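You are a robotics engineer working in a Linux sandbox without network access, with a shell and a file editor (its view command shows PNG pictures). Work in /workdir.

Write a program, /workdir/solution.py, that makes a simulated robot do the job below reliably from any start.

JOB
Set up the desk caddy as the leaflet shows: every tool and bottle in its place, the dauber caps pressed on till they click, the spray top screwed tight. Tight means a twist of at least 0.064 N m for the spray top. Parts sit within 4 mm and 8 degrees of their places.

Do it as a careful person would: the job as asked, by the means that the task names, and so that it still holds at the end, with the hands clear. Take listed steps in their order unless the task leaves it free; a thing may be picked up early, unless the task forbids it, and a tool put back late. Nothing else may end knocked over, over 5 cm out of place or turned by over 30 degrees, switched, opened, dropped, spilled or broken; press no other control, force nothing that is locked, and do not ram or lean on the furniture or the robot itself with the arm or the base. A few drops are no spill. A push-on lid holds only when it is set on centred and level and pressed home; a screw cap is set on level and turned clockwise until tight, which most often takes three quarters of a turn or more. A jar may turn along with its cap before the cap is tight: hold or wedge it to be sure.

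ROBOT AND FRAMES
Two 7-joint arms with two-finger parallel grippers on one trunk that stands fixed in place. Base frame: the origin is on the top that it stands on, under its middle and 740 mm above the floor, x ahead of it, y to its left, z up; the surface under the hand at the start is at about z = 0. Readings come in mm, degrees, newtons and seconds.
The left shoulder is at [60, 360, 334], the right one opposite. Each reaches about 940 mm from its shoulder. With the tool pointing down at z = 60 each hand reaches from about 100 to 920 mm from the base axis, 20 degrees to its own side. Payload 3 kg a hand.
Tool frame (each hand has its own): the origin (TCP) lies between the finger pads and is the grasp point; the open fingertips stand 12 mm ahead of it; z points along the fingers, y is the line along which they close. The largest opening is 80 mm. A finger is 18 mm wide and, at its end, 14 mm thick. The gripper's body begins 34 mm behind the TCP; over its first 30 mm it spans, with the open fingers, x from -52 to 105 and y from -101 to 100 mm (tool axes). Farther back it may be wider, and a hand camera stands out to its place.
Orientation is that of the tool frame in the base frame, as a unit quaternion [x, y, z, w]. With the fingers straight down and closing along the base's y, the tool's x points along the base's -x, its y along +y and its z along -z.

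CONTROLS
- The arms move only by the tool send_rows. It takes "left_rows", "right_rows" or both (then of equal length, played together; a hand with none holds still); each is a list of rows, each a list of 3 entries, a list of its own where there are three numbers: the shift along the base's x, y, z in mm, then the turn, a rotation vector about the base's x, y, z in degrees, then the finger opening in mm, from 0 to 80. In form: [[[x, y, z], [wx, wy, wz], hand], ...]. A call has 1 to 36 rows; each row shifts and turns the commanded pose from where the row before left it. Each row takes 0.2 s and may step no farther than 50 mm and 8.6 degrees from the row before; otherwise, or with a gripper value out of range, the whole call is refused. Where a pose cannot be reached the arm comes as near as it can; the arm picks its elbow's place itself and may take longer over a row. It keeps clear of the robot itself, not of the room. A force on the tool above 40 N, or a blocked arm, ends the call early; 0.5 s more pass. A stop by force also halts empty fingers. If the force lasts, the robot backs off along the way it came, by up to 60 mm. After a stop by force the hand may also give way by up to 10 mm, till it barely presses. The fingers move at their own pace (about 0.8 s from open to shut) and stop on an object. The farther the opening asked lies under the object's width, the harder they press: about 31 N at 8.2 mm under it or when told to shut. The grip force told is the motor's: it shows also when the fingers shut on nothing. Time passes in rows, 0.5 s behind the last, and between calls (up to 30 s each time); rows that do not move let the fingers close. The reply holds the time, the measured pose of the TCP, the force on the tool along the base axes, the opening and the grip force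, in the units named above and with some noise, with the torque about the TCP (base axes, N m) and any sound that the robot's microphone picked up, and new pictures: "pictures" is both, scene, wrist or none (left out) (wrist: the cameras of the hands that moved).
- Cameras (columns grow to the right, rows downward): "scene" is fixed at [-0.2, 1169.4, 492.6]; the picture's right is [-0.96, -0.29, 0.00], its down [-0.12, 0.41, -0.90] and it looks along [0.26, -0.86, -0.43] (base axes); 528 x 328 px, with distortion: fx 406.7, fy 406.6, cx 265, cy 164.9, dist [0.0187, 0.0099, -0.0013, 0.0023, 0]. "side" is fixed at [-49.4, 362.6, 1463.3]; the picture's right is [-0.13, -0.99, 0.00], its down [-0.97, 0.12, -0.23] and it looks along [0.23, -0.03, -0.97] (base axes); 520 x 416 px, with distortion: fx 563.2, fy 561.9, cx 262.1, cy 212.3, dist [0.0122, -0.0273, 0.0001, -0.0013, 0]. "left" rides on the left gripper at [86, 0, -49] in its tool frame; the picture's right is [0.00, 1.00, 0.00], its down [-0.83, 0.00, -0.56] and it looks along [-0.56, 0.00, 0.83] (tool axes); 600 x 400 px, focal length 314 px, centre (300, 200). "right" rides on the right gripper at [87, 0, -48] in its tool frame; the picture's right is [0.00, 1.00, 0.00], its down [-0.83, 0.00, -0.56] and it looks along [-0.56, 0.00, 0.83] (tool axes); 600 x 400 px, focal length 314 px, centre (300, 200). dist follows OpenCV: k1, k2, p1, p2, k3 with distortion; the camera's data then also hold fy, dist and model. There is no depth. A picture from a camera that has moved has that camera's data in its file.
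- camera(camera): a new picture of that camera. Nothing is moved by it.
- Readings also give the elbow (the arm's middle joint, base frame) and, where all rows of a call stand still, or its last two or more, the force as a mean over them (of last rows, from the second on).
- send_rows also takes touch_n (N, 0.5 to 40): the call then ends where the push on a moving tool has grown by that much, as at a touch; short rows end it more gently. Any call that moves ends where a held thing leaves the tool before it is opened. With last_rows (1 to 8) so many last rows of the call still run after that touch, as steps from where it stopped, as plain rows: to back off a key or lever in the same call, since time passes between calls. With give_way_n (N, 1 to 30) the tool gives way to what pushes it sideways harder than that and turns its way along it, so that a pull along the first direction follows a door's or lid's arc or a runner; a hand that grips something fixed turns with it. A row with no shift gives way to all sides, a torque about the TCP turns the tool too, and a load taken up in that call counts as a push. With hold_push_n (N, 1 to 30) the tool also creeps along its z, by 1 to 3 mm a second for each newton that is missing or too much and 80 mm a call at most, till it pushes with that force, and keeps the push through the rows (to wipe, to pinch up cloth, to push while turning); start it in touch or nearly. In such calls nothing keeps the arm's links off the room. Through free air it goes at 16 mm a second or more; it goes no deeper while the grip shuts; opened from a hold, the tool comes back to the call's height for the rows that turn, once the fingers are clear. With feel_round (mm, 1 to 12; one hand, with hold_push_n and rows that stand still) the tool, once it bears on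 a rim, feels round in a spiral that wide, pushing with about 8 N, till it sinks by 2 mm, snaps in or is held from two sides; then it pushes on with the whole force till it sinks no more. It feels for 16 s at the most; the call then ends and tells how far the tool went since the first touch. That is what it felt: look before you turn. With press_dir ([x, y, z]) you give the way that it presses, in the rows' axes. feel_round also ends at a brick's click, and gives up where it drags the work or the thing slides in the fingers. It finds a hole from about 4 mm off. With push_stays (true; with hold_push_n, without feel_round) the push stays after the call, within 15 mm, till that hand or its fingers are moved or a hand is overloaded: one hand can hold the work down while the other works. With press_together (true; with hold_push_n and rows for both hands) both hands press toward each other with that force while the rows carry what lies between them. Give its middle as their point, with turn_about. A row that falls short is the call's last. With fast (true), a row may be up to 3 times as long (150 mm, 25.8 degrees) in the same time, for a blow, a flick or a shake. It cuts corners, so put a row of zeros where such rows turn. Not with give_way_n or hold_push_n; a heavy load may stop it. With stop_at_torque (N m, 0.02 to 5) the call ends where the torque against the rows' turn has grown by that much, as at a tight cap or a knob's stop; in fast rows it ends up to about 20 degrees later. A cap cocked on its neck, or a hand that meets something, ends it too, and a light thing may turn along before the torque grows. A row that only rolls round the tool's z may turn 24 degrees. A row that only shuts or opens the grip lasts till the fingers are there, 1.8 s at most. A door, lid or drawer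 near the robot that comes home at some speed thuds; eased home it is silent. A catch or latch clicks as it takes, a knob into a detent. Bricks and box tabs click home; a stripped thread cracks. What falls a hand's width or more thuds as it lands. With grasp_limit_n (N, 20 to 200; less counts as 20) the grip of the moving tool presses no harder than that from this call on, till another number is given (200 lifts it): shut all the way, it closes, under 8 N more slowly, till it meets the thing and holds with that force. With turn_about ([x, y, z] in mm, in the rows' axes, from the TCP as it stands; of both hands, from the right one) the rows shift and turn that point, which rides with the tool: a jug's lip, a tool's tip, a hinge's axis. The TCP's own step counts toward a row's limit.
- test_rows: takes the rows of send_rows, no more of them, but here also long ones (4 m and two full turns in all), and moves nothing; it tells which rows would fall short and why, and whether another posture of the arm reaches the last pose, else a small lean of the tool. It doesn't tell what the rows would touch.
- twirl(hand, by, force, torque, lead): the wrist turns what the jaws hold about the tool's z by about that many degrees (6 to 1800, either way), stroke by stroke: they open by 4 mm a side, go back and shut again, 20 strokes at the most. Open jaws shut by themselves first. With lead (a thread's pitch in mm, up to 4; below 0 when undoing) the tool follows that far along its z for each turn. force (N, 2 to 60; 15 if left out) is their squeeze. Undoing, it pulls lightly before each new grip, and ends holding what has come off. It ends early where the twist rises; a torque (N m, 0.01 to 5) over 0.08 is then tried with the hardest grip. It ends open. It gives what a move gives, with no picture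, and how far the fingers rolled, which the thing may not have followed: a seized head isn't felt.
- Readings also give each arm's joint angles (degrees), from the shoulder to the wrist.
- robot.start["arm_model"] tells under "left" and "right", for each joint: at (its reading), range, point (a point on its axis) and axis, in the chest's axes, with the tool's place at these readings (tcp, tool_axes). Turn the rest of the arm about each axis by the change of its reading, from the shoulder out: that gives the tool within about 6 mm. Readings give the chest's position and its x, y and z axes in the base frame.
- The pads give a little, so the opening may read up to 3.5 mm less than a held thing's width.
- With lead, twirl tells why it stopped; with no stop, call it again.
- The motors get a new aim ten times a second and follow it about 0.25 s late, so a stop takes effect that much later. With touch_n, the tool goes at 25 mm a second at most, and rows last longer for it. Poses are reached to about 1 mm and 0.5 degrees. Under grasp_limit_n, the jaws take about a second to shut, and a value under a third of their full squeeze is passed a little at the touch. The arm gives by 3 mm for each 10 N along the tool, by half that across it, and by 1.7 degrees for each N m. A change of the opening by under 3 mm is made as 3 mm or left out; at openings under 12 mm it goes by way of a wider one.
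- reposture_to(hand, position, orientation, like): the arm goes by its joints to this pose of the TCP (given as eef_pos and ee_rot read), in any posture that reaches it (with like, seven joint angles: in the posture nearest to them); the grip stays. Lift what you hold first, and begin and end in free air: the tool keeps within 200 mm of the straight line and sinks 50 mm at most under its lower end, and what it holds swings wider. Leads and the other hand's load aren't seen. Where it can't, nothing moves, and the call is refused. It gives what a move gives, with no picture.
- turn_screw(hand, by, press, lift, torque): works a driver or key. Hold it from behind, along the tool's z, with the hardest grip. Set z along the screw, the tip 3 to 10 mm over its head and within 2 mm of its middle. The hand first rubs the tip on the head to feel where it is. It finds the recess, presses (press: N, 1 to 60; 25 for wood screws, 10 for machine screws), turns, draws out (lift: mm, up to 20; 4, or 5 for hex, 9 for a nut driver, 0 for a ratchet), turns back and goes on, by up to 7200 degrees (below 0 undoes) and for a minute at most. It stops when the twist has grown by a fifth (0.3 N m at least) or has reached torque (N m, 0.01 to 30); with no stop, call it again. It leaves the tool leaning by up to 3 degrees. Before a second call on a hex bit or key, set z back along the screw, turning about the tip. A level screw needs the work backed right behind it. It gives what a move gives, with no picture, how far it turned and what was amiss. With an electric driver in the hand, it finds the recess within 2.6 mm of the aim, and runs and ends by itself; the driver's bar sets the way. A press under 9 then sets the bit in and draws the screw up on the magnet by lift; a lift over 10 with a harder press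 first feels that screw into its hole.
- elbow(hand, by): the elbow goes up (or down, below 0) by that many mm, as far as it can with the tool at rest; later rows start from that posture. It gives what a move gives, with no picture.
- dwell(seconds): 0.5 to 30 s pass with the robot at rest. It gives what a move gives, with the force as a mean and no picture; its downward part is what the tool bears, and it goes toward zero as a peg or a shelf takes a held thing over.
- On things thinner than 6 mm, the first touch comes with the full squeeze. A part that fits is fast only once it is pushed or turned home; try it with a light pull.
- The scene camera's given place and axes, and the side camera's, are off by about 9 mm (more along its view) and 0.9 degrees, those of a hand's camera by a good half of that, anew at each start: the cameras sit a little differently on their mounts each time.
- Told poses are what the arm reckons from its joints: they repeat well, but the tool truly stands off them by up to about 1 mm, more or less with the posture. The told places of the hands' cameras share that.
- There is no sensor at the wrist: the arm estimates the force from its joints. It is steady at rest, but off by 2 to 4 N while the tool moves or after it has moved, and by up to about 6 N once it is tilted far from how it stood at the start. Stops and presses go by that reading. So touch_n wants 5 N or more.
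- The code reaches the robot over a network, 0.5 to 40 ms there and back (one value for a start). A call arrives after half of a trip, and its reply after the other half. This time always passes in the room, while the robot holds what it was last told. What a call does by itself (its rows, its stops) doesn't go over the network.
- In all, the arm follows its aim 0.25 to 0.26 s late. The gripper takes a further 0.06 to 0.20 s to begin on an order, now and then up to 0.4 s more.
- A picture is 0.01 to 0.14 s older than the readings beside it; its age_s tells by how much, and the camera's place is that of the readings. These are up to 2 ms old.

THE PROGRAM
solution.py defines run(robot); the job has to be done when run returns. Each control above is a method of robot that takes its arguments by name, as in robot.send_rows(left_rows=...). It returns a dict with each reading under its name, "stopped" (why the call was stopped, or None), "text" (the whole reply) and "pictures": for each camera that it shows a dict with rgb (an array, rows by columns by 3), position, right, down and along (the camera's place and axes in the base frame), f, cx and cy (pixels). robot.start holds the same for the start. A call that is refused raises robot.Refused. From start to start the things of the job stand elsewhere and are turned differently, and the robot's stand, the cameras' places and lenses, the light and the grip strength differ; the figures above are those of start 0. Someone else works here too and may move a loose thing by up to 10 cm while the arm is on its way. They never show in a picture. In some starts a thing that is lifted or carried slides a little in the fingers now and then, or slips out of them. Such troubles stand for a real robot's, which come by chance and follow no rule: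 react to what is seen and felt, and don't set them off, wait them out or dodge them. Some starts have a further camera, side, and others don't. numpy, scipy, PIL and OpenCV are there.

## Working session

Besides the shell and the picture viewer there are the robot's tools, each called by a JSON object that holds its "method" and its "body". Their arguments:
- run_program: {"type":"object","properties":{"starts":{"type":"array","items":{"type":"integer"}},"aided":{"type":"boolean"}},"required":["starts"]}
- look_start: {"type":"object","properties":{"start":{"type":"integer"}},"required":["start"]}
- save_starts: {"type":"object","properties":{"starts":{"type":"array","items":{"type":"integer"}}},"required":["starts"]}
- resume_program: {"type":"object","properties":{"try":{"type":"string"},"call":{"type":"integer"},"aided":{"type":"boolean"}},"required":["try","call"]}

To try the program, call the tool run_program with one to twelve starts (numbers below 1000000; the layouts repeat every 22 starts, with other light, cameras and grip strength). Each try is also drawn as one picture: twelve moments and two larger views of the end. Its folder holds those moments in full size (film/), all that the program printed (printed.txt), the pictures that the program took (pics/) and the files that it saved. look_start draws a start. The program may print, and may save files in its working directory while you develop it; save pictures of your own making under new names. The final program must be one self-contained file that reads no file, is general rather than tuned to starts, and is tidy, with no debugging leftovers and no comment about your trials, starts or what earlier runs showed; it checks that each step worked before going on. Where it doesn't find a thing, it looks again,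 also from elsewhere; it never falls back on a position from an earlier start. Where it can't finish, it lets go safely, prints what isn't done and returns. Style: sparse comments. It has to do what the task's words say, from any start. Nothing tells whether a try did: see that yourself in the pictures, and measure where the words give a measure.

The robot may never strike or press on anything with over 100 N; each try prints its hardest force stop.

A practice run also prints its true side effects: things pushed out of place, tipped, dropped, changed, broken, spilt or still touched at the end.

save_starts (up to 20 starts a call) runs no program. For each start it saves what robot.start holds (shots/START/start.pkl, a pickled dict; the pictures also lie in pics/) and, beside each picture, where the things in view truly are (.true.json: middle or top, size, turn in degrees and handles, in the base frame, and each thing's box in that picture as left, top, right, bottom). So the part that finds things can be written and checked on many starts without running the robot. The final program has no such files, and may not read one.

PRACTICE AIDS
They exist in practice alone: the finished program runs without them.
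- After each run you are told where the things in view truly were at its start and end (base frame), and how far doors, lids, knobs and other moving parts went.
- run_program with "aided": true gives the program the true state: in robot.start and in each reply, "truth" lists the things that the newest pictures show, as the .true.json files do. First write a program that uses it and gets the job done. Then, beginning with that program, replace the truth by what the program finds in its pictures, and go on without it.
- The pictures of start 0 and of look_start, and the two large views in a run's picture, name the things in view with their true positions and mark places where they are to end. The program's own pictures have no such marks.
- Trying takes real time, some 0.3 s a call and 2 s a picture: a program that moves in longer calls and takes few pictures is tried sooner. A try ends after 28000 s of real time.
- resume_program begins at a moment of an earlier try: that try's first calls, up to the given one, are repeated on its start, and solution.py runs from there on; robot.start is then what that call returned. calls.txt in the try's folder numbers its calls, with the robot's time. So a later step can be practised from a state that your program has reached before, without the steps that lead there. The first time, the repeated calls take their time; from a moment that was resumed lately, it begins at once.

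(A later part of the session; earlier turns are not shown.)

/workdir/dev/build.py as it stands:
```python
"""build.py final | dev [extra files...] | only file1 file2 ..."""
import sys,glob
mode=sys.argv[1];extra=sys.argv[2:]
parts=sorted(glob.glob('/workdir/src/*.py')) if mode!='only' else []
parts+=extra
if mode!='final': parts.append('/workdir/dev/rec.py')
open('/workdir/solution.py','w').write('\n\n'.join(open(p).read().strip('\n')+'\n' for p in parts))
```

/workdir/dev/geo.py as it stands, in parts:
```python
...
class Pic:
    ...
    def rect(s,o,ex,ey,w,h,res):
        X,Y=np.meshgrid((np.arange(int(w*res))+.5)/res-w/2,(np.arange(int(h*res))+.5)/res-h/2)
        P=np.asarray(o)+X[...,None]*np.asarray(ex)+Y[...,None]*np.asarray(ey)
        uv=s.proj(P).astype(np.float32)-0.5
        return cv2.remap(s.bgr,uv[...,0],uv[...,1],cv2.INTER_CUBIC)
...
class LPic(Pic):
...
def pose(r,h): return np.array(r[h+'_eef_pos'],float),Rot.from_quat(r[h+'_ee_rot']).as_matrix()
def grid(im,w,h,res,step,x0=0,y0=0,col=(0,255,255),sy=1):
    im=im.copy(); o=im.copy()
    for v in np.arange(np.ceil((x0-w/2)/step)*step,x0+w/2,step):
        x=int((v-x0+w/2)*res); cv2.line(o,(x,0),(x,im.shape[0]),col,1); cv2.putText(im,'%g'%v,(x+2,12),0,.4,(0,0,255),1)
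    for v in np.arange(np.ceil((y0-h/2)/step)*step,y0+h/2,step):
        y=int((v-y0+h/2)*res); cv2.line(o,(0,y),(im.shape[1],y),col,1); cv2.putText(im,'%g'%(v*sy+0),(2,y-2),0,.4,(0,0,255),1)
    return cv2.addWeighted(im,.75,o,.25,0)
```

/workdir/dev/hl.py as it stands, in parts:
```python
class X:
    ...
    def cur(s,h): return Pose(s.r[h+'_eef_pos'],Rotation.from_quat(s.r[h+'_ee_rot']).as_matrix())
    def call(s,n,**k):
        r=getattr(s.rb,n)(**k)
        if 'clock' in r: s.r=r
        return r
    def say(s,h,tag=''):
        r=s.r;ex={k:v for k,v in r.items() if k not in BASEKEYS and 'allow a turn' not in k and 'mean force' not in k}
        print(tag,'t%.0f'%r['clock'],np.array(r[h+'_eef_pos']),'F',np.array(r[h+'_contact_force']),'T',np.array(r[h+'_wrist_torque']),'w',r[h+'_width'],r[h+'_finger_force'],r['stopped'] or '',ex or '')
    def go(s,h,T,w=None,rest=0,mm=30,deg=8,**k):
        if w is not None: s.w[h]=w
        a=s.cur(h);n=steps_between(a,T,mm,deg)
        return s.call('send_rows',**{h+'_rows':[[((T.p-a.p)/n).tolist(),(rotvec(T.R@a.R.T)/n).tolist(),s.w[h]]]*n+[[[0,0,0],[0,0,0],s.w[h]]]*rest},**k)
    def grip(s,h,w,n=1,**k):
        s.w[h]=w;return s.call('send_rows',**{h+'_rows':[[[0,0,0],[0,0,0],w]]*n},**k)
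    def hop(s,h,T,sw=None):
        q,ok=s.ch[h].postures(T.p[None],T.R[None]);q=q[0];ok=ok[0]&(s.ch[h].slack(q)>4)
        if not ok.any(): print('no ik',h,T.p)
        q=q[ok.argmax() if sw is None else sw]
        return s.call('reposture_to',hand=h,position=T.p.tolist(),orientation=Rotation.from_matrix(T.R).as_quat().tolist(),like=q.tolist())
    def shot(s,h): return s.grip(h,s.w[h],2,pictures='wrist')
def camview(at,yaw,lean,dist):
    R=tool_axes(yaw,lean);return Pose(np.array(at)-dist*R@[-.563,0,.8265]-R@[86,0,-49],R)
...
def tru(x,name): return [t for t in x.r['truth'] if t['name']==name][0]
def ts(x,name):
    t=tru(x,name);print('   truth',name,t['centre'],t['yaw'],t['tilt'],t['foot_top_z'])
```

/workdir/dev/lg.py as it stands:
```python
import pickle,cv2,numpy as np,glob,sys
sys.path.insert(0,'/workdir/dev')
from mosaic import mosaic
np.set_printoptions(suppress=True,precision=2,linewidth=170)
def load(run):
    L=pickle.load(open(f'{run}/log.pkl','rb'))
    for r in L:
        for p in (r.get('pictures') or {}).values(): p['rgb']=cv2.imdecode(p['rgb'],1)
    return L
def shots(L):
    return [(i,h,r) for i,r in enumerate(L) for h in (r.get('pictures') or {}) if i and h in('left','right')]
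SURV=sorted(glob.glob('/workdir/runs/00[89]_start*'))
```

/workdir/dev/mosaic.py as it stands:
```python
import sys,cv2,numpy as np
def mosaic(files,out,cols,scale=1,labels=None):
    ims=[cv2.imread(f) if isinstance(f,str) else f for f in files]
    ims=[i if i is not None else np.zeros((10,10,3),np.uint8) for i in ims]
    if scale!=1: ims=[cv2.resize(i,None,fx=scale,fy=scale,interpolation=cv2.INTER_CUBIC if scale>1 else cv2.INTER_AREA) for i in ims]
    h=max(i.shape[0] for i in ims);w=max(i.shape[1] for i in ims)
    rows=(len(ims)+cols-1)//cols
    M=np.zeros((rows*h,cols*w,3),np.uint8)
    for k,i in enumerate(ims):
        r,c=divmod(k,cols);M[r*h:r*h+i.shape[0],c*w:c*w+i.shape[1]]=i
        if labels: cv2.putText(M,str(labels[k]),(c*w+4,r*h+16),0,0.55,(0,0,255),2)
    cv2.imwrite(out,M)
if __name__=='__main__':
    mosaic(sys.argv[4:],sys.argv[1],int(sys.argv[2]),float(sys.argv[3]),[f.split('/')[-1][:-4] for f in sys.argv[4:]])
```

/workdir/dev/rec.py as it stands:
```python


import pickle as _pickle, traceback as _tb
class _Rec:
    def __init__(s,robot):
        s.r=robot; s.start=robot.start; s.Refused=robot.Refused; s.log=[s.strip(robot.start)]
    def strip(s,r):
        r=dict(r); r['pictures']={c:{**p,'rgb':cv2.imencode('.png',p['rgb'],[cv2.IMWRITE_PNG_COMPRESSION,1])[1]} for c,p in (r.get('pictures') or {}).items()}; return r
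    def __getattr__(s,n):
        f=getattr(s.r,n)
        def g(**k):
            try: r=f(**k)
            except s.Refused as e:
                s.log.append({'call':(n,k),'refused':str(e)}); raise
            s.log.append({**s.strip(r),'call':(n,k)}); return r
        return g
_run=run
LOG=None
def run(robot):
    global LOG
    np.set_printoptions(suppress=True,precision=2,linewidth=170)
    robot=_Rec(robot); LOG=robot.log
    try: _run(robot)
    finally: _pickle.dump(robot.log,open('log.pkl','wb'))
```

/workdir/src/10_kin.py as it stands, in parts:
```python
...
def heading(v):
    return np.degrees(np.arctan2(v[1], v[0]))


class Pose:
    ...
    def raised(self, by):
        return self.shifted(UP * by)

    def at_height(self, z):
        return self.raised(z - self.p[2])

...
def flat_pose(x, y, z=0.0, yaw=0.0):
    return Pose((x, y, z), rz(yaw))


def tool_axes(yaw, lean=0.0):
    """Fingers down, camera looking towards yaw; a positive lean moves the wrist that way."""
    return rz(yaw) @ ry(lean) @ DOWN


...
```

View /workdir/view/a.png

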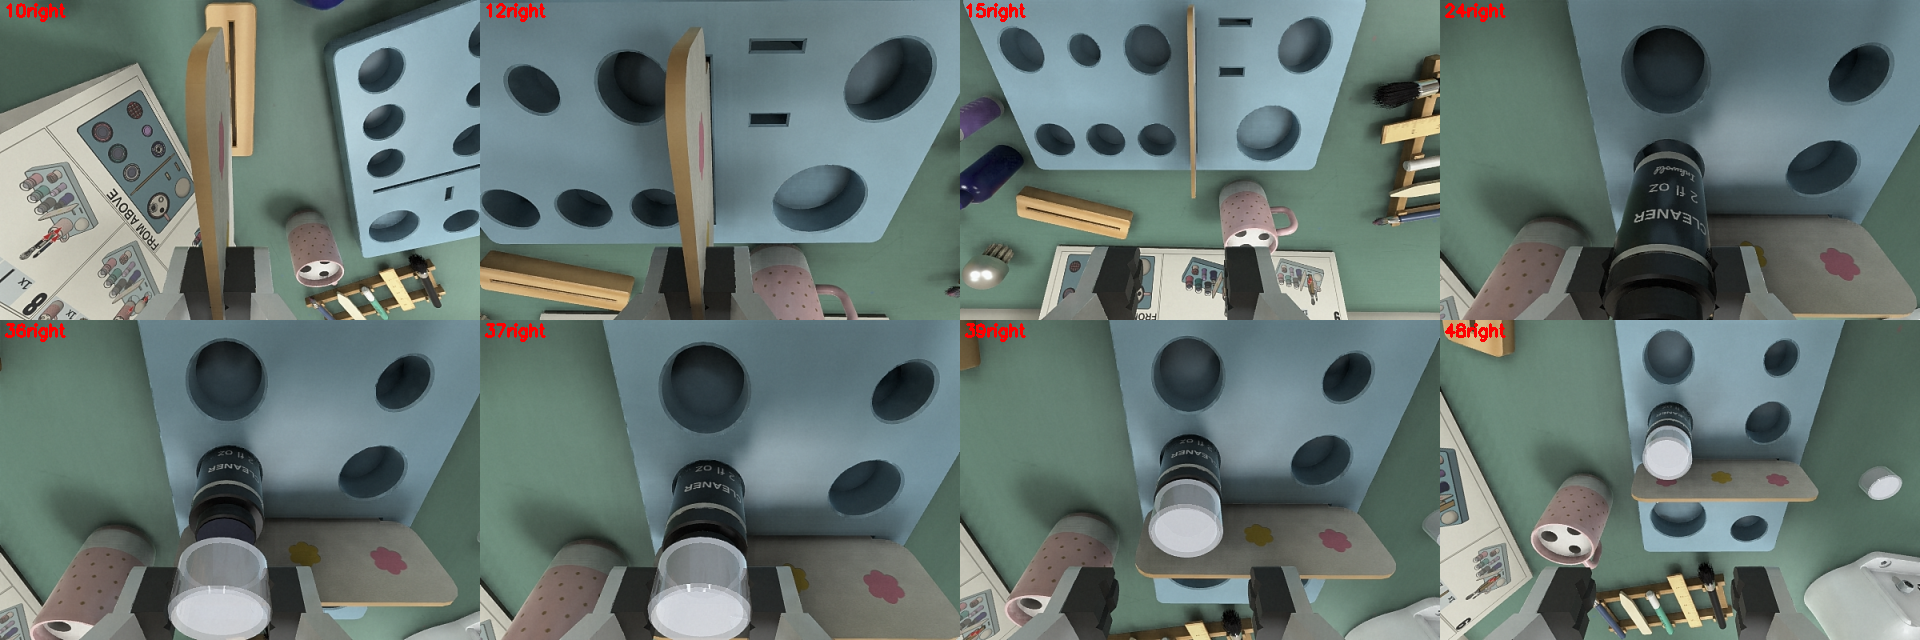

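```bash
cd /workdir && python - <<'E'
s=open('dev/hl.py').read()
s=s.replace("'mean force' not in k}","'mean force' not in k and 'stop' not in k[:5]}").replace("r['stopped'] or ''","(r['stopped'] or '')[:95]")
s+='''
class PP(X):
    def pick(x,h,T,w=60,lim=200,hop=True,up=200):
        if hop: x.go(h,x.cur(h).at_height(330));x.hop(h,T.at_height(330))
        x.go(h,T.raised(60),w=w);x.go(h,T,mm=15,rest=1,pictures='wrist',touch_n=10)
        x.grip(h,0,grasp_limit_n=lim);x.say(h,'grip');x.go(h,T.raised(30),mm=10);x.go(h,T.at_height(up),pictures='wrist');x.say(h,'up')
    def put(x,h,T,depth,w=50,up=200,over=3):
        x.go(h,T.at_height(up));x.go(h,T.raised(depth+8),rest=2,pictures='wrist');x.go(h,T.raised(-over),mm=5,touch_n=10);x.say(h,'put')
        x.grip(h,w);x.go(h,T.at_height(up),pictures='wrist')
'''
open('dev/hl.py','w').write(s)
E
cat > dev/exp3.py <<'E'
def run(robot):
    x=PP(robot);h='right'
    cad=flat_pose(299,87,0,-89)
    x.pick(h,Pose([318,-98,68],tool_axes(0)),45)
    x.put(h,Pose(cad([66,-40,74]),tool_axes(91)),26,38);ts(x,'mini mister')
    x.pick(h,Pose([337,-184,15.5],tool_axes(63,45)),45)
    x.go(h,x.cur(h).at_height(330))
    x.hop('left',camview([400,-20,320],-90,-56,200));x.shot('left')
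    x.hop(h,Pose([400,-150,330],tool_axes(0,-45)));x.go(h,Pose([400,-20,330],tool_axes(0,-45)));x.shot(h);x.call('camera',camera='left')
    x.go(h,Pose([400,-20,330],tool_axes(90,-45)));x.shot(h);x.call('camera',camera='left')
    x.go(h,Pose([400,-20,330],tool_axes(90,45)));x.shot(h);x.call('camera',camera='left')
    x.go(h,Pose([400,-150,330],tool_axes(90,0)))
    x.hop('left',Pose([200,760,380],tool_axes(70)))
E
python dev/build.py only src/10_kin.py dev/hl.py dev/exp3.py
```

```text
(no output)
```

{"method": "resume_program", "body": {"try": "014_start56", "call": 60, "aided": true}}

```text
start 56: the program ran to its end; ended at 163 s after 34 calls; force stops 0; side effects: caddy sprayer is still touched; picture: runs/015_start56/film.png
truly, at the start (base frame, mm): desk caddy middle [299.0, 87.0, 15.0], turned -89.0 degrees; spotted cup middle [433.0, 180.0, 39.0], turned -72.0 degrees; dome brush middle [559.0, -195.0, 28.0], turned 40.0 degrees; caddy divider middle [466.0, -48.0, 44.0], turned -109.0 degrees; pocket ruler middle [320.0, 372.0, 16.0], turned -165.0 degrees; paper creaser middle [403.0, 404.0, 17.0], turned -165.0 degrees; black dauber middle [460.0, -248.0, 39.0], turned -45.0 degrees; teal dauber middle [112.0, -99.0, 39.0], turned 107.0 degrees; pink dauber middle [205.0, -235.0, 39.0], turned 154.0 degrees; spritz bottle middle [381.0, -109.0, 40.0], turned -45.0 degrees; mini mister middle [318.0, -98.0, 41.0], turned 46.0 degrees; stamp scrubber middle [83.0, -38.0, 31.0], turned 33.0 degrees; mop brush middle [279.0, 354.0, 20.0], turned -165.0 degrees; glue pen middle [361.0, 397.0, 20.0], turned -165.0 degrees; detail brush middle [449.0, 408.0, 19.0], turned -165.0 degrees; dauber cap middle [122.0, -167.0,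 10.0], turned 93.0 degrees
truly, at the end (base frame, mm): desk caddy middle [299.0, 87.0, 15.0], turned -89.0 degrees; spotted cup middle [433.0, 180.0, 39.0], turned -72.0 degrees; dome brush middle [559.0, -195.0, 28.0], turned 40.0 degrees; caddy divider middle [299.0, 107.0, 46.0], turned -179.0 degrees; pocket ruler middle [320.0, 372.0, 16.0], turned -165.0 degrees; paper creaser middle [403.0, 404.0, 17.0], turned -165.0 degrees; black dauber middle [341.0, 72.0, 45.0], turned -14.0 degrees; teal dauber middle [112.0, -99.0, 39.0], turned 107.0 degrees; pink dauber middle [205.0, -235.0, 39.0], turned 154.0 degrees; spritz bottle middle [260.0, 71.0, 46.0], turned 46.0 degrees; mini mister middle [260.0, 20.0, 47.0], turned 137.0 degrees; stamp scrubber middle [83.0, -38.0, 31.0], turned 33.0 degrees; mop brush middle [279.0, 354.0, 20.0], turned -165.0 degrees; glue pen middle [361.0, 397.0, 20.0], turned -165.0 degrees; detail brush middle [449.0, 408.0, 19.0], turned -165.0 degrees; dauber cap middle [122.0, -167.0, 10.0], turned 93.0 degrees
grip t112 [318.5 -97.8  68.2] F [0.1 0.2 0.6] T [-0.08  0.04 -0.07] w 22.0 31.0  
up t115 [318.2 -97.6 200.2] F [-0.2 -0.5 -1.7] T [ 0.07 -0.03  0.12] w 22.0 30.7  
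put t122 [260.6  20.8  74.2] F [-0.1  0.1  0.9] T [ 0.   -0.04  0.15] w 22.0 31.1 stopped in row 8 (right hand): the force on the tool changed by as much as was asked; the comma 
   truth mini mister [260.0, 20.0, 47.0] 137.0 0 [6.0, 88.0]
grip t134 [ 336.3 -184.5   15.6] F [ 0.2 -1.9  0.2] T [ 0.11 -0.07 -0.01] w 22.2 31.0  
up t137 [ 336.6 -183.4  200.6] F [-0.5 -0.9 -2.3] T [-0.09  0.04 -0.1 ] w 22.2 31.0
```

```bash
cd /workdir && cat > /tmp/o.py <<'E'
import sys; sys.path.insert(0,'/workdir/dev')
from lg import *
from geo import LPic,pose,grid
L=load('runs/015_start56')
S=[(i,h,r['pictures'][h]['rgb'][...,::-1]) for i,h,r in shots(L)]
print([(i,h) for i,h,_ in S])
def side(i,j,w=40,z=(-40,40),res=5):
    p=LPic(L[i]['pictures']['left']);c,R=pose(L[j],'right')
    im=p.rect(c+[0,0,-(z[0]+z[1])/2],[1,0,0],[0,0,-1],2*w,z[1]-z[0],res)
    return grid(im,2*w,z[1]-z[0],res,10,0,(z[0]+z[1])/2)
lf=[i for i,h,_ in S if h=='left'][1:]
rt=[im[200:400,200:400] for i,h,im in S if h=='right']
mosaic([side(i,i-1) for i in lf]+[cv2.resize(rt[k],None,fx=2,fy=2) for k in (4,5,6)],'view/a.png',3)
E
python /tmp/o.py; tail -3 runs/015_start56/calls.txt
```

```text
[(4, 'right'), (7, 'right'), (9, 'right'), (12, 'right'), (16, 'right'), (19, 'right'), (22, 'left'), (25, 'right'), (26, 'left'), (28, 'right'), (29, 'left'), (31, 'right'), (32, 'left')]
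92 156.8 s camera
93 159.3 s send_rows
94 163.0 s reposture_to
```

View /workdir/view/a.png

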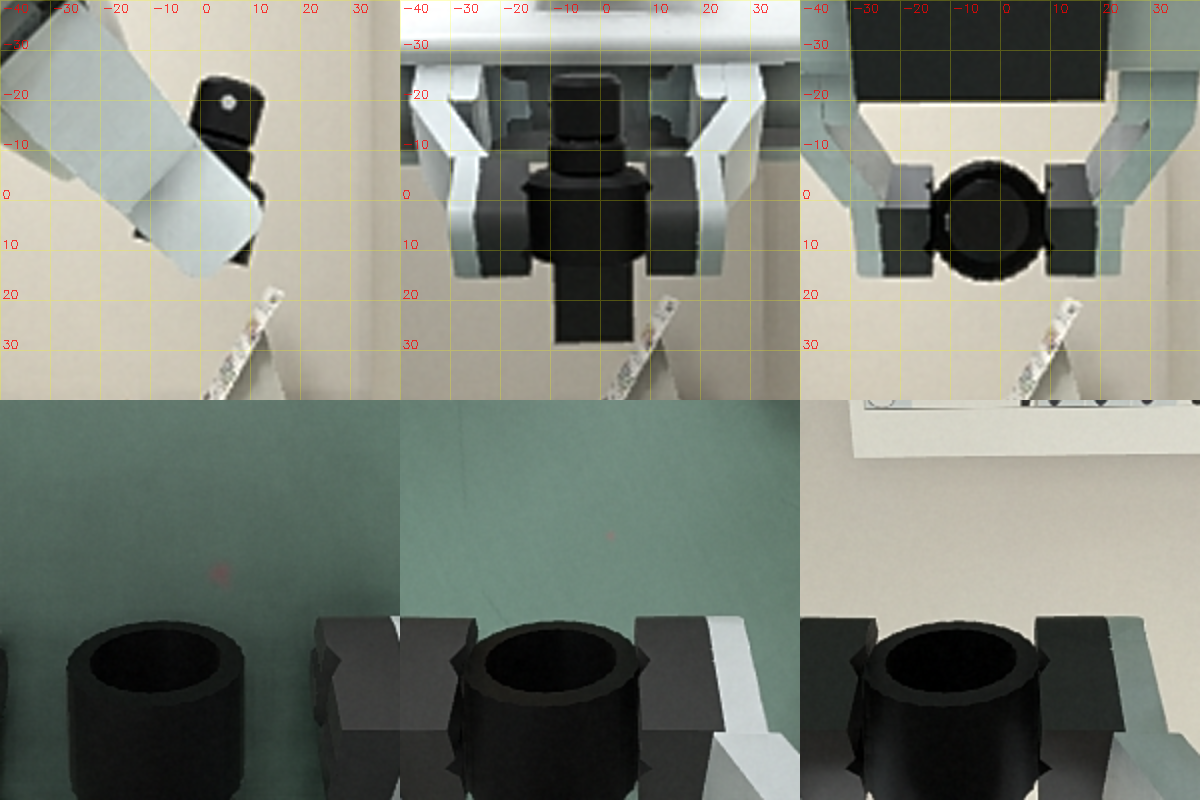

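```bash
cd /workdir && cat > dev/exp4.py <<'E'
def run(robot):
    x=PP(robot);h='right';x.w[h]=0
    T=Pose([400,-200,17],tool_axes(20,-32))
    x.hop(h,T.at_height(330));x.go(h,T.raised(20));x.go(h,T.raised(-2),mm=3,touch_n=6,pictures='wrist');x.say(h,'stand')
    x.grip(h,40,pictures='wrist');x.go(h,x.cur(h).raised(40),pictures='wrist')
    x.go(h,camview([400,-200,0],20,34,150),rest=2,pictures='wrist')
    x.go(h,camview([400,-200,0],20,0,190),rest=2,pictures='wrist')
E
python dev/build.py only src/10_kin.py dev/hl.py dev/exp4.py
```

```text
(no output)
```

{"method": "resume_program", "body": {"try": "015_start56", "call": 94, "aided": true}}

```text
start 56: the program ran to its end; ended at 178 s after 7 calls; force stops 0; side effects: none; picture: runs/016_start56/film.png
truly, at the start (base frame, mm): desk caddy middle [299.0, 87.0, 15.0], turned -89.0 degrees; spotted cup middle [433.0, 180.0, 39.0], turned -72.0 degrees; dome brush middle [559.0, -195.0, 28.0], turned 40.0 degrees; caddy divider middle [466.0, -48.0, 44.0], turned -109.0 degrees; pocket ruler middle [320.0, 372.0, 16.0], turned -165.0 degrees; paper creaser middle [403.0, 404.0, 17.0], turned -165.0 degrees; black dauber middle [460.0, -248.0, 39.0], turned -45.0 degrees; teal dauber middle [112.0, -99.0, 39.0], turned 107.0 degrees; pink dauber middle [205.0, -235.0, 39.0], turned 154.0 degrees; spritz bottle middle [381.0, -109.0, 40.0], turned -45.0 degrees; mini mister middle [318.0, -98.0, 41.0], turned 46.0 degrees; stamp scrubber middle [83.0, -38.0, 31.0], turned 33.0 degrees; mop brush middle [279.0, 354.0, 20.0], turned -165.0 degrees; glue pen middle [361.0, 397.0, 20.0], turned -165.0 degrees; detail brush middle [449.0, 408.0, 19.0], turned -165.0 degrees; dauber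 cap middle [122.0, -167.0, 10.0], turned 93.0 degrees
truly, at the end (base frame, mm): desk caddy middle [299.0, 87.0, 15.0], turned -89.0 degrees; spotted cup middle [433.0, 180.0, 39.0], turned -72.0 degrees; dome brush middle [559.0, -195.0, 28.0], turned 40.0 degrees; caddy divider middle [299.0, 107.0, 46.0], turned -179.0 degrees; pocket ruler middle [320.0, 372.0, 16.0], turned -165.0 degrees; paper creaser middle [403.0, 404.0, 17.0], turned -165.0 degrees; teal dauber middle [112.0, -99.0, 39.0], turned 107.0 degrees; pink dauber middle [205.0, -235.0, 39.0], turned 154.0 degrees; spritz bottle middle [260.0, 71.0, 46.0], turned 46.0 degrees; mini mister middle [260.0, 20.0, 47.0], turned 137.0 degrees; stamp scrubber middle [83.0, -38.0, 31.0], turned 33.0 degrees; mop brush middle [279.0, 354.0, 20.0], turned -165.0 degrees; glue pen middle [361.0, 397.0, 20.0], turned -165.0 degrees; detail brush middle [449.0, 408.0, 19.0], turned -165.0 degrees; dauber cap middle [122.0, -167.0, 10.0], turned 93.0 degrees; dauber cap middle [117.0, 145.0, 10.0], turned 109.0 degrees
stand t171 [ 400.  -200.1   15.6] F [-0.2  0.9  1.2] T [-0.22 -0.05 -0.07] w 22.2 30.9
```

```bash
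cd /workdir && cat > dev/pv.py <<'E'
"""pv.py run [cols] [scale] [indices...]: mosaic of the hand pictures of a run"""
import sys; sys.path.insert(0,'/workdir/dev')
from lg import *
run=sorted(glob.glob('/workdir/runs/'+sys.argv[1]+'*'))[-1];L=load(run)
S=[(i,h,r['pictures'][h]['rgb'][...,::-1]) for i,h,r in shots(L)]
if len(sys.argv)>4:
    want=set()
    for a in sys.argv[4:]:
        lo,_,hi=a.partition('-');want|=set(range(int(lo),int(hi or lo)+1))
    S=[s for s in S if s[0] in want]
mosaic([s[2] for s in S],'/workdir/view/a.png',int(sys.argv[2]),float(sys.argv[3]),[f'{i}{h[0]}' for i,h,_ in S])
E
python dev/pv.py 016 3 .8; tail -1 runs/016*/calls.txt
```

```text
101 178.0 s send_rows
```

View /workdir/view/a.png

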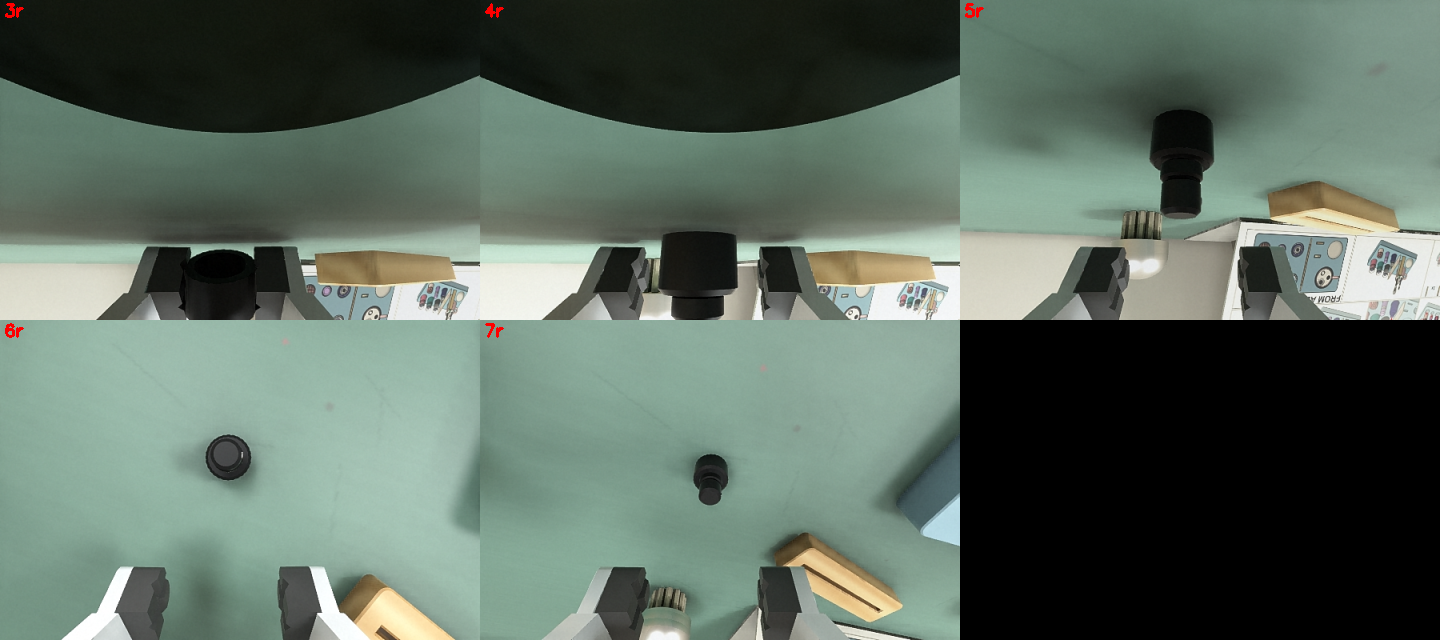

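```bash
cd /workdir && cat > dev/exp5.py <<'E'
def run(robot):
    x=PP(robot);h='right'
    for yaw in (0,90):
        T=Pose([397,-200,13.5],tool_axes(yaw))
        x.go(h,T.raised(50),w=50);x.go(h,T,mm=10,rest=1);x.grip(h,0);x.say(h,'grip')
        if yaw==0: x.grip(h,50);x.go(h,T.raised(50))
    x.go(h,T.at_height(200),pictures='wrist')
    T=Pose([259.8,71,85+13.5],tool_axes(140))
    x.go(h,T.at_height(200));x.go(h,T.raised(8),rest=2,pictures='wrist')
    x.go(h,T.raised(-16),mm=3,touch_n=8,pictures='wrist');x.say(h,'touch')
    x.grip(h,0,6,hold_push_n=8);x.say(h,'push')
    for k in range(8):
        x.call('send_rows',right_rows=[[[0,0,0],[0,0,-10],0]]*3,hold_push_n=8);x.say(h,'turn');ts(x,'spritz bottle')
    print(x.r['text'])
E
python dev/build.py only src/10_kin.py dev/hl.py dev/exp5.py
```

```text
(no output)
```

{"method": "resume_program", "body": {"try": "016_start56", "call": 101, "aided": true}}

```text
start 56: the program ran to its end; ended at 208 s after 21 calls; force stops 0; side effects: caddy sprayer is still touched; picture: runs/017_start56/film.png
truly, at the start (base frame, mm): desk caddy middle [299.0, 87.0, 15.0], turned -89.0 degrees; spotted cup middle [433.0, 180.0, 39.0], turned -72.0 degrees; dome brush middle [559.0, -195.0, 28.0], turned 40.0 degrees; caddy divider middle [466.0, -48.0, 44.0], turned -109.0 degrees; pocket ruler middle [320.0, 372.0, 16.0], turned -165.0 degrees; paper creaser middle [403.0, 404.0, 17.0], turned -165.0 degrees; black dauber middle [460.0, -248.0, 39.0], turned -45.0 degrees; teal dauber middle [112.0, -99.0, 39.0], turned 107.0 degrees; pink dauber middle [205.0, -235.0, 39.0], turned 154.0 degrees; spritz bottle middle [381.0, -109.0, 40.0], turned -45.0 degrees; mini mister middle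 [318.0, -98.0, 41.0], turned 46.0 degrees; stamp scrubber middle [83.0, -38.0, 31.0], turned 33.0 degrees; mop brush middle [279.0, 354.0, 20.0], turned -165.0 degrees; glue pen middle [361.0, 397.0, 20.0], turned -165.0 degrees; detail brush middle [449.0, 408.0, 19.0], turned -165.0 degrees; dauber cap middle [122.0, -167.0, 10.0], turned 93.0 degrees
truly, at the end (base frame, mm): desk caddy middle [299.0, 87.0, 15.0], turned -89.0 degrees; spotted cup middle [433.0, 180.0, 39.0], turned -72.0 degrees; dome brush middle [559.0, -195.0, 28.0], turned 40.0 degrees; caddy divider middle [299.0, 108.0, 46.0], turned -179.0 degrees; pocket ruler middle [320.0, 372.0, 16.0], turned -165.0 degrees; paper creaser middle [403.0, 404.0, 17.0], turned -165.0 degrees; black dauber middle [341.0, 72.0, 45.0], turned -14.0 degrees; teal dauber middle [112.0, -99.0, 39.0], turned 107.0 degrees; pink dauber middle [205.0, -235.0, 39.0], turned 154.0 degrees; spritz bottle middle [260.0, 72.0, 46.0], turned 48.0 degrees; mini mister middle [260.0, 20.0, 47.0], turned 137.0 degrees; stamp scrubber middle [83.0, -38.0, 31.0], turned 33.0 degrees; mop brush middle [279.0, 354.0, 20.0], turned -165.0 degrees; glue pen middle [361.0, 397.0, 20.0], turned -165.0 degrees; detail brush middle [449.0, 408.0, 19.0], turned -165.0 degrees; dauber cap middle [122.0, -167.0, 10.0], turned 93.0 degrees
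tool changed by as much as was asked; the comma 
push t201 [260.4  71.3  93.5] F [-0.9 -1.   7.2] T [-0.1   0.06  0.01] w 21.8 31.0  
turn t202 [260.4  71.4  93.2] F [-2.1 -1.   7.5] T [-0.25 -0.08 -0.02] w 21.8 30.7  
   truth spritz bottle [260.0, 72.0, 46.0] 45.0 0 [6.0, 85.0]
turn t203 [259.9  71.1  92.8] F [-0.2 -1.5  6. ] T [-0.19  0.08 -0.04] w 21.8 31.1  
   truth spritz bottle [260.0, 72.0, 46.0] 45.0 0 [6.0, 85.0]
turn t204 [259.7  71.3  92.6] F [-0.4 -2.   6.5] T [ 0.   -0.07 -0.03] w 21.8 30.9  
   truth spritz bottle [260.0, 72.0, 46.0] 44.0 0 [6.0, 85.0]
turn t205 [259.6  71.4  92.3] F [-1.6 -1.6  6.3] T [0.04 0.09 0.02] w 21.8 30.8  
   truth spritz bottle [260.0, 72.0, 46.0] 44.0 0 [6.0, 85.0]
turn t206 [259.8  71.7  92.2] F [-2.  -2.5  6.4] T [0.22 0.1  0.04] w 21.8 31.1  
   truth spritz bottle [260.0, 72.0, 46.0] 44.0 0 [6.0, 85.0]
turn t207 [259.9  71.6  92.2] F [ 0.2 -0.2  0.8] T [-0.18 -0.1  -0.04] w 21.8 30.8 stopped in row 2 (right hand): the arm was blocked (arm near the robot's body); the commanded p 
   truth spritz bottle [260.0, 72.0, 46.0] 48.0 0 [6.0, 85.0]
turn t208 [259.9  71.6  92.2] F [ 0.3 -0.3  0.6] T [-0.17 -0.09 -0.05] w 21.8 30.7 stopped in row 1 (right hand): the arm was blocked (arm near the robot's body); the commanded p 
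   truth spritz bottle [260.0, 72.0, 46.0] 48.0 0 [6.0, 85.0]
turn t208 [259.9  71.6  92.2] F [ 0.3 -0.2  0.5] T [-0.18 -0.11 -0.05] w 21.8 31.2 stopped in row 1 (right hand): the arm was blocked (arm near the robot's body); the commanded p 
   truth spritz bottle [260.0, 72.0, 46.0] 48.0 0 [6.0, 85.0]
clock: 208.4
left_eef_pos: [200.1, 759.8, 380.2]
left_ee_rot: [-0.573, 0.82, 0.0, 0.002]
left_contact_force: [-1.0, -0.4, 1.4]
left_wrist_torque: [0.1, -0.14, -0.07]
left_width: 80.0
left_finger_force: 0.0
left_joint angles: [-68.8, -23.7, -1.8, 136.0, -0.6, 67.5, -0.2]
left_elbow: [39.0, 313.0, 656.1]
right_eef_pos: [259.9, 71.6, 92.2]
right_ee_rot: [0.091, 0.996, -0.001, 0.001]
right_contact_force: [0.3, -0.2, 0.5]
right_wrist_torque: [-0.18, -0.11, -0.05]
right_width: 21.8
right_finger_force: 31.2
right_joint angles: [-40.3, -45.1, 110.7, 136.5, 65.0, 46.8, 32.4]
right_elbow: [-76.1, -142.9, 537.0]
right joints allow a turn about the tool's z of: [0.0, -270.0]
chest position: [-0.2, -0.0, 334.0]
chest axes: [[1.0, 0.0, 0.0], [0.0, 1.0, 0.0], [0.0, 0.0, 1.0]]
stops so far: 3
stopped in row 1 (right hand): the arm was blocked (arm near the robot's body); the commanded pose is now the measured one
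```

```bash
cd /workdir && head -14 runs/017*/printed.txt | cut -c1-200; python dev/pv.py 017 3 .8;  tail -1 runs/017*/calls.txt
```

```text
grip t183 [ 396.5 -200.    12.7] F [1.1 0.4 1. ] T [ 0.    0.1  -0.05] w 21.8 31.0  
grip t191 [ 396.8 -200.6   13.3] F [-0.4  0.   1.5] T [ 0.06 -0.07  0.06] w 21.8 31.3  
touch t199 [260.2  71.1  93.5] F [0.3 0.5 1. ] T [-0.06  0.02  0.  ] w 21.8 31.5 stopped in row 7 (right hand): the force on the tool changed by as much as was asked; the comma 
push t201 [260.4  71.3  93.5] F [-0.9 -1.   7.2] T [-0.1   0.06  0.01] w 21.8 31.0  
turn t202 [260.4  71.4  93.2] F [-2.1 -1.   7.5] T [-0.25 -0.08 -0.02] w 21.8 30.7  
   truth spritz bottle [260.0, 72.0, 46.0] 45.0 0 [6.0, 85.0]
turn t203 [259.9  71.1  92.8] F [-0.2 -1.5  6. ] T [-0.19  0.08 -0.04] w 21.8 31.1  
   truth spritz bottle [260.0, 72.0, 46.0] 45.0 0 [6.0, 85.0]
turn t204 [259.7  71.3  92.6] F [-0.4 -2.   6.5] T [ 0.   -0.07 -0.03] w 21.8 30.9  
   truth spritz bottle [260.0, 72.0, 46.0] 44.0 0 [6.0, 85.0]
turn t205 [259.6  71.4  92.3] F [-1.6 -1.6  6.3] T [0.04 0.09 0.02] w 21.8 30.8  
   truth spritz bottle [260.0, 72.0, 46.0] 44.0 0 [6.0, 85.0]
turn t206 [259.8  71.7  92.2] F [-2.  -2.5  6.4] T [0.22 0.1  0.04] w 21.8 31.1  
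   truth spritz bottle [260.0, 72.0, 46.0] 44.0 0 [6.0, 85.0]
122 208.4 s send_rows
```

```bash
cd /workdir && cat > dev/exp6.py <<'E'
def run(robot):
    x=PP(robot);h='right';x.w[h]=0
    x.call('elbow',hand=h,by=200);x.say(h,'elbow');print(x.r['right_joint angles'],x.r['right_elbow'],x.r["right joints allow a turn about the tool's z of"])
    for k in range(2):
        x.call('twirl',hand=h,by=360,force=20,torque=.15,lead=3);x.say(h,'twirl');ts(x,'spritz bottle');print(x.r['right_joint angles'])
E
python dev/build.py only src/10_kin.py dev/hl.py dev/exp6.py
```

```text
(no output)
```

{"method": "resume_program", "body": {"try": "017_start56", "call": 122, "aided": true}}

```text
start 56: the program crashed; ended at 210 s after 1 calls; force stops 0; side effects: caddy sprayer is still touched; picture: runs/018_start56/film.png
truly, at the start (base frame, mm): desk caddy middle [299.0, 87.0, 15.0], turned -89.0 degrees; spotted cup middle [433.0, 180.0, 39.0], turned -72.0 degrees; dome brush middle [559.0, -195.0, 28.0], turned 40.0 degrees; caddy divider middle [466.0, -48.0, 44.0], turned -109.0 degrees; pocket ruler middle [320.0, 372.0, 16.0], turned -165.0 degrees; paper creaser middle [403.0, 404.0, 17.0], turned -165.0 degrees; black dauber middle [460.0, -248.0, 39.0], turned -45.0 degrees; teal dauber middle [112.0, -99.0, 39.0], turned 107.0 degrees; pink dauber middle [205.0, -235.0, 39.0], turned 154.0 degrees; spritz bottle middle [381.0, -109.0, 40.0], turned -45.0 degrees; mini mister middle [318.0, -98.0, 41.0], turned 46.0 degrees; stamp scrubber middle [83.0, -38.0, 31.0], turned 33.0 degrees; mop brush middle [279.0, 354.0, 20.0], turned -165.0 degrees; glue pen middle [361.0, 397.0, 20.0], turned -165.0 degrees; detail brush middle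 [449.0, 408.0, 19.0], turned -165.0 degrees; dauber cap middle [122.0, -167.0, 10.0], turned 93.0 degrees
truly, at the end (base frame, mm): desk caddy middle [299.0, 87.0, 15.0], turned -89.0 degrees; spotted cup middle [433.0, 180.0, 39.0], turned -72.0 degrees; dome brush middle [559.0, -195.0, 28.0], turned 40.0 degrees; caddy divider middle [299.0, 108.0, 46.0], turned -179.0 degrees; pocket ruler middle [320.0, 372.0, 16.0], turned -165.0 degrees; paper creaser middle [403.0, 404.0, 17.0], turned -165.0 degrees; black dauber middle [341.0, 72.0, 45.0], turned -14.0 degrees; teal dauber middle [112.0, -99.0, 39.0], turned 107.0 degrees; pink dauber middle [205.0, -235.0, 39.0], turned 154.0 degrees; spritz bottle middle [260.0, 72.0, 46.0], turned 56.0 degrees; mini mister middle [260.0, 20.0, 47.0], turned 137.0 degrees; stamp scrubber middle [83.0, -38.0, 31.0], turned 33.0 degrees; mop brush middle [279.0, 354.0, 20.0], turned -165.0 degrees; glue pen middle [361.0, 397.0, 20.0], turned -165.0 degrees; detail brush middle [449.0, 408.0, 19.0], turned -165.0 degrees; dauber cap middle [122.0, -167.0, 10.0], turned 93.0 degrees
elbow t210 [260.2  71.6  93.6] F [ 0.4 -0.1 -0.8] T [-0.05 -0.03 -0.01] w 21.8 31.4  {'right hand out of reach, approached as far as the arm can': 'row 1'}
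Traceback (most recent call last):
  File "solution.py", line 250, in run
    try: _run(robot)
         ~~~~^^^^^^^
  File "solution.py", line 225, in run
    x.call('elbow',hand=h,by=200);x.say(h,'elbow');print(x.r['right_joint angles'],x.r['right_elbow'],x.r["right joints allow a turn about the tool's z of"])
                                                                                                      ~~~^^^^^^^^^^^^^^^^^^^^^^^^^^^^^^^^^^^^^^^^^^^^^^^^^^^
KeyError: "right joints allow a turn about the tool's z of"
```

```bash
cd /workdir && cat > dev/exp6.py <<'E'
def run(robot):
    x=PP(robot);h='right';x.w[h]=0
    T=Pose([259.8,71,85+13.5],tool_axes(110))
    x.go(h,x.cur(h).at_height(330));x.hop(h,T.at_height(300))
    x.go(h,T.raised(8),rest=2,pictures='wrist')
    x.go(h,T.raised(-16),mm=3,touch_n=8,pictures='wrist');x.say(h,'touch')
    x.grip(h,0,6,hold_push_n=8);x.say(h,'push');print(x.r['right_joint angles'])
    for k in range(2):
        x.call('twirl',hand=h,by=540,force=20,torque=.15,lead=3);x.say(h,'twirl');ts(x,'spritz bottle');print(x.r['right_joint angles'])
E
python dev/build.py only src/10_kin.py dev/hl.py dev/exp6.py; grep -n "" runs/017*/calls.txt | sed -n 108,113p
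```

```text
108:108 189.7 s send_rows
109:109 190.8 s send_rows
110:110 192.7 s send_rows
111:111 195.6 s send_rows
112:112 197.3 s send_rows
113:113 199.2 s send_rows
```

{"method": "resume_program", "body": {"try": "017_start56", "call": 110, "aided": true}}

```text
start 56: the program ran to its end; ended at 274 s after 7 calls; force stops 0; side effects: none; picture: runs/019_start56/film.png
truly, at the start (base frame, mm): desk caddy middle [299.0, 87.0, 15.0], turned -89.0 degrees; spotted cup middle [433.0, 180.0, 39.0], turned -72.0 degrees; dome brush middle [559.0, -195.0, 28.0], turned 40.0 degrees; caddy divider middle [466.0, -48.0, 44.0], turned -109.0 degrees; pocket ruler middle [320.0, 372.0, 16.0], turned -165.0 degrees; paper creaser middle [403.0, 404.0, 17.0], turned -165.0 degrees; black dauber middle [460.0, -248.0, 39.0], turned -45.0 degrees; teal dauber middle [112.0, -99.0, 39.0], turned 107.0 degrees; pink dauber middle [205.0, -235.0, 39.0], turned 154.0 degrees; spritz bottle middle [381.0, -109.0, 40.0], turned -45.0 degrees; mini mister middle [318.0, -98.0, 41.0], turned 46.0 degrees; stamp scrubber middle [83.0, -38.0, 31.0], turned 33.0 degrees; mop brush middle [279.0, 354.0, 20.0], turned -165.0 degrees; glue pen middle [361.0, 397.0, 20.0], turned -165.0 degrees; detail brush middle [449.0, 408.0, 19.0], turned -165.0 degrees; dauber cap middle [122.0, -167.0, 10.0], turned 93.0 degrees
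truly, at the end (base frame, mm): desk caddy middle [299.0, 87.0, 15.0], turned -89.0 degrees; spotted cup middle [433.0, 180.0, 39.0], turned -72.0 degrees; dome brush middle [559.0, -195.0, 28.0], turned 40.0 degrees; caddy divider middle [299.0, 108.0, 46.0], turned -179.0 degrees; pocket ruler middle [320.0, 372.0, 16.0], turned -165.0 degrees; paper creaser middle [403.0, 404.0, 17.0], turned -165.0 degrees; black dauber middle [341.0, 72.0, 45.0], turned -14.0 degrees; teal dauber middle [112.0, -99.0, 39.0], turned 107.0 degrees; pink dauber middle [205.0, -235.0, 39.0], turned 154.0 degrees; spritz bottle middle [258.0, 70.0, 46.0], turned 146.0 degrees; mini mister middle [260.0, 20.0, 47.0], turned 137.0 degrees; stamp scrubber middle [83.0, -38.0, 31.0], turned 33.0 degrees; mop brush middle [279.0, 354.0, 20.0], turned -165.0 degrees; glue pen middle [361.0, 397.0, 20.0], turned -165.0 degrees; detail brush middle [449.0, 408.0, 19.0], turned -165.0 degrees; dauber cap middle [122.0, -167.0, 10.0], turned 93.0 degrees
touch t202 [259.8  71.5  92.7] F [ 0.1 -0.3  1.2] T [-0.15  0.1   0.1 ] w 21.8 30.8 stopped in row 7 (right hand): the force on the tool changed by as much as was asked; the comma 
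push t204 [259.9  71.7  92.6] F [-0.5 -2.1  6.1] T [-0.2   0.13  0.1 ] w 21.8 30.6  
[62.0, 14.5, 2.9, 142.1, -1.9, 23.2, -43.4]
twirl t234 [258.6  71.5  91.2] F [ 0.3 -0.7 -0.3] T [ 0.1  -0.04  0.  ] w 35.0 0.1  {'fingers rolled': 540.0, 'strokes': 4}
   truth spritz bottle [259.0, 72.0, 46.0] 129.0 0 [6.0, 85.0]
[101.3, 17.9, -32.6, 141.5, 22.0, 24.6, 119.7]
twirl t274 [258.8  69.7  88.8] F [0.  0.  0.5] T [ 0.01 -0.12 -0.05] w 35.0 0.1  {'fingers rolled': 540.0, 'strokes': 4}
   truth spritz bottle [258.0, 70.0, 46.0] 146.0 0 [6.0, 85.0]
[101.7, 18.3, -33.0, 141.7, 22.8, 24.4, 119.5]
```

```bash
cd /workdir && tail -8 runs/019*/calls.txt; cat > dev/exp7.py <<'E'
def run(robot):
    x=PP(robot);h='right';x.w[h]=0
    def rep(tag):
        r=x.r;t=tru(x,'spritz bottle');print(tag,'z',r[h+'_eef_pos'][2],'yaw %.1f'%heading(-x.cur(h).R[:,0]),'Fz',r[h+'_contact_force'][2],'Tz',r[h+'_wrist_torque'][2],'b',t['yaw'],t['tilt'],r.get('heard',''),(r['stopped'] or '')[20:70])
    x.grip(h,0,6,hold_push_n=20);rep('push')
    for s in range(4):
        for k in range(4):
            x.call('send_rows',right_rows=[[[0,0,0],[0,0,-10],0]]*3,hold_push_n=20);rep('turn')
        x.grip(h,32);rep('open')
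        x.call('send_rows',right_rows=[[[0,0,0],[0,0,20],32]]*6);x.grip(h,0);rep('shut');x.grip(h,0,4,hold_push_n=20);rep('push')
    x.grip(h,32);x.go(h,x.cur(h).raised(40),rest=2,pictures='wrist')
E
python dev/build.py only src/10_kin.py dev/hl.py dev/exp7.py
```

```text
110 192.7 s send_rows
111 194.2 s send_rows
112 197.5 s reposture_to
113 199.9 s send_rows
114 201.8 s send_rows
115 203.5 s send_rows
116 234.3 s twirl
117 274.1 s twirl
```

{"method": "resume_program", "body": {"try": "019_start56", "call": 115, "aided": true}}

```text
start 56: the program ran to its end; ended at 250 s after 35 calls; force stops 0; side effects: none; picture: runs/020_start56/film.png
truly, at the start (base frame, mm): desk caddy middle [299.0, 87.0, 15.0], turned -89.0 degrees; spotted cup middle [433.0, 180.0, 39.0], turned -72.0 degrees; dome brush middle [559.0, -195.0, 28.0], turned 40.0 degrees; caddy divider middle [466.0, -48.0, 44.0], turned -109.0 degrees; pocket ruler middle [320.0, 372.0, 16.0], turned -165.0 degrees; paper creaser middle [403.0, 404.0, 17.0], turned -165.0 degrees; black dauber middle [460.0, -248.0, 39.0], turned -45.0 degrees; teal dauber middle [112.0, -99.0, 39.0], turned 107.0 degrees; pink dauber middle [205.0, -235.0, 39.0], turned 154.0 degrees; spritz bottle middle [381.0, -109.0, 40.0], turned -45.0 degrees; mini mister middle [318.0, -98.0, 41.0], turned 46.0 degrees; stamp scrubber middle [83.0, -38.0, 31.0], turned 33.0 degrees; mop brush middle [279.0, 354.0, 20.0], turned -165.0 degrees; glue pen middle [361.0, 397.0, 20.0], turned -165.0 degrees; detail brush middle [449.0, 408.0, 19.0], turned -165.0 degrees; dauber cap middle [122.0, -167.0, 10.0], turned 93.0 degrees
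truly, at the end (base frame, mm): desk caddy middle [299.0, 88.0, 15.0], turned -89.0 degrees; spotted cup middle [433.0, 180.0, 39.0], turned -72.0 degrees; dome brush middle [559.0, -195.0, 28.0], turned 40.0 degrees; caddy divider middle [299.0, 108.0, 46.0], turned -179.0 degrees; pocket ruler middle [320.0, 372.0, 16.0], turned -165.0 degrees; paper creaser middle [403.0, 404.0, 17.0], turned -165.0 degrees; black dauber middle [342.0, 73.0, 45.0], turned -14.0 degrees; teal dauber middle [112.0, -99.0, 39.0], turned 107.0 degrees; pink dauber middle [205.0, -235.0, 39.0], turned 154.0 degrees; spritz bottle middle [260.0, 72.0, 46.0], turned 151.0 degrees; mini mister middle [261.0, 21.0, 47.0], turned 137.0 degrees; stamp scrubber middle [83.0, -38.0, 31.0], turned 33.0 degrees; mop brush middle [279.0, 354.0, 20.0], turned -165.0 degrees; glue pen middle [361.0, 397.0, 20.0], turned -165.0 degrees; detail brush middle [449.0, 408.0, 19.0], turned -165.0 degrees; dauber cap middle [122.0, -167.0, 10.0], turned 93.0 degrees
push z 92.7 yaw 110.0 Fz 20.4 Tz 0.1 b 46.0 0  
turn z 92.4 yaw 79.9 Fz 19.4 Tz 0.11 b 46.0 1  
turn z 92.1 yaw 50.2 Fz 18.0 Tz 0.07 b 46.0 1  
turn z 91.8 yaw 20.1 Fz 20.3 Tz 0.01 b 46.0 1  
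turn z 91.4 yaw -9.8 Fz 19.5 Tz 0.01 b 46.0 1  
open z 91.4 yaw -9.8 Fz -0.4 Tz 0.02 b 46.0 0  
shut z 83.6 yaw 110.2 Fz -0.4 Tz -0.04 b 46.0 0  
push z 83.4 yaw 110.4 Fz 19.0 Tz -0.05 b 46.0 0  
turn z 83.2 yaw 80.2 Fz 18.7 Tz 0.12 b 45.0 0  
turn z 83.1 yaw 50.6 Fz 20.4 Tz 0.04 b 39.0 0  
turn z 83.0 yaw 20.3 Fz 18.9 Tz 0.05 b 26.0 0  
turn z 82.9 yaw -9.5 Fz 22.1 Tz 0.1 b 11.0 0  
open z 83.0 yaw -9.5 Fz -0.1 Tz 0.02 b 11.0 0  
shut z 78.2 yaw 110.4 Fz 9.5 Tz 0.15 b 14.0 0  
push z 78.1 yaw 110.4 Fz 19.9 Tz 0.13 b 14.0 0  
turn z 78.3 yaw 80.8 Fz 20.4 Tz 0.19 b -15.0 0  
turn z 78.4 yaw 50.8 Fz 19.6 Tz 0.14 b -44.0 0  
turn z 78.5 yaw 21.0 Fz 21.9 Tz 0.21 b -70.0 0  
turn z 78.6 yaw -9.2 Fz 20.3 Tz 0.1 b -97.0 0  
open z 78.6 yaw -8.9 Fz -0.3 Tz 0.05 b -96.0 0  
shut z 79.1 yaw 110.4 Fz 21.6 Tz -0.04 b -93.0 0  
push z 79.1 yaw 110.4 Fz 18.7 Tz -0.03 b -93.0 0  
turn z 78.9 yaw 80.3 Fz 19.8 Tz 0.09 b -123.0 0  
turn z 79.0 yaw 50.4 Fz 21.2 Tz -0.01 b -153.0 0  
turn z 79.1 yaw 20.5 Fz 21.8 Tz 0.09 b 178.0 0  
turn z 79.4 yaw -9.3 Fz 23.2 Tz 0.15 b 149.0 0  
open z 80.2 yaw -9.3 Fz -0.5 Tz -0.11 b 148.0 0  
shut z 79.4 yaw 110.4 Fz 19.9 Tz -0.06 b 150.0 1  
push z 79.4 yaw 110.4 Fz 21.4 Tz -0.05 b 150.0 1
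```

```bash
cd /workdir && head -8 runs/020*/printed.txt
```

```text
push z 92.7 yaw 110.0 Fz 20.4 Tz 0.1 b 46.0 0  
turn z 92.4 yaw 79.9 Fz 19.4 Tz 0.11 b 46.0 1  
turn z 92.1 yaw 50.2 Fz 18.0 Tz 0.07 b 46.0 1  
turn z 91.8 yaw 20.1 Fz 20.3 Tz 0.01 b 46.0 1  
turn z 91.4 yaw -9.8 Fz 19.5 Tz 0.01 b 46.0 1  
open z 91.4 yaw -9.8 Fz -0.4 Tz 0.02 b 46.0 0  
shut z 83.6 yaw 110.2 Fz -0.4 Tz -0.04 b 46.0 0  
push z 83.4 yaw 110.4 Fz 19.0 Tz -0.05 b 46.0 0  
```

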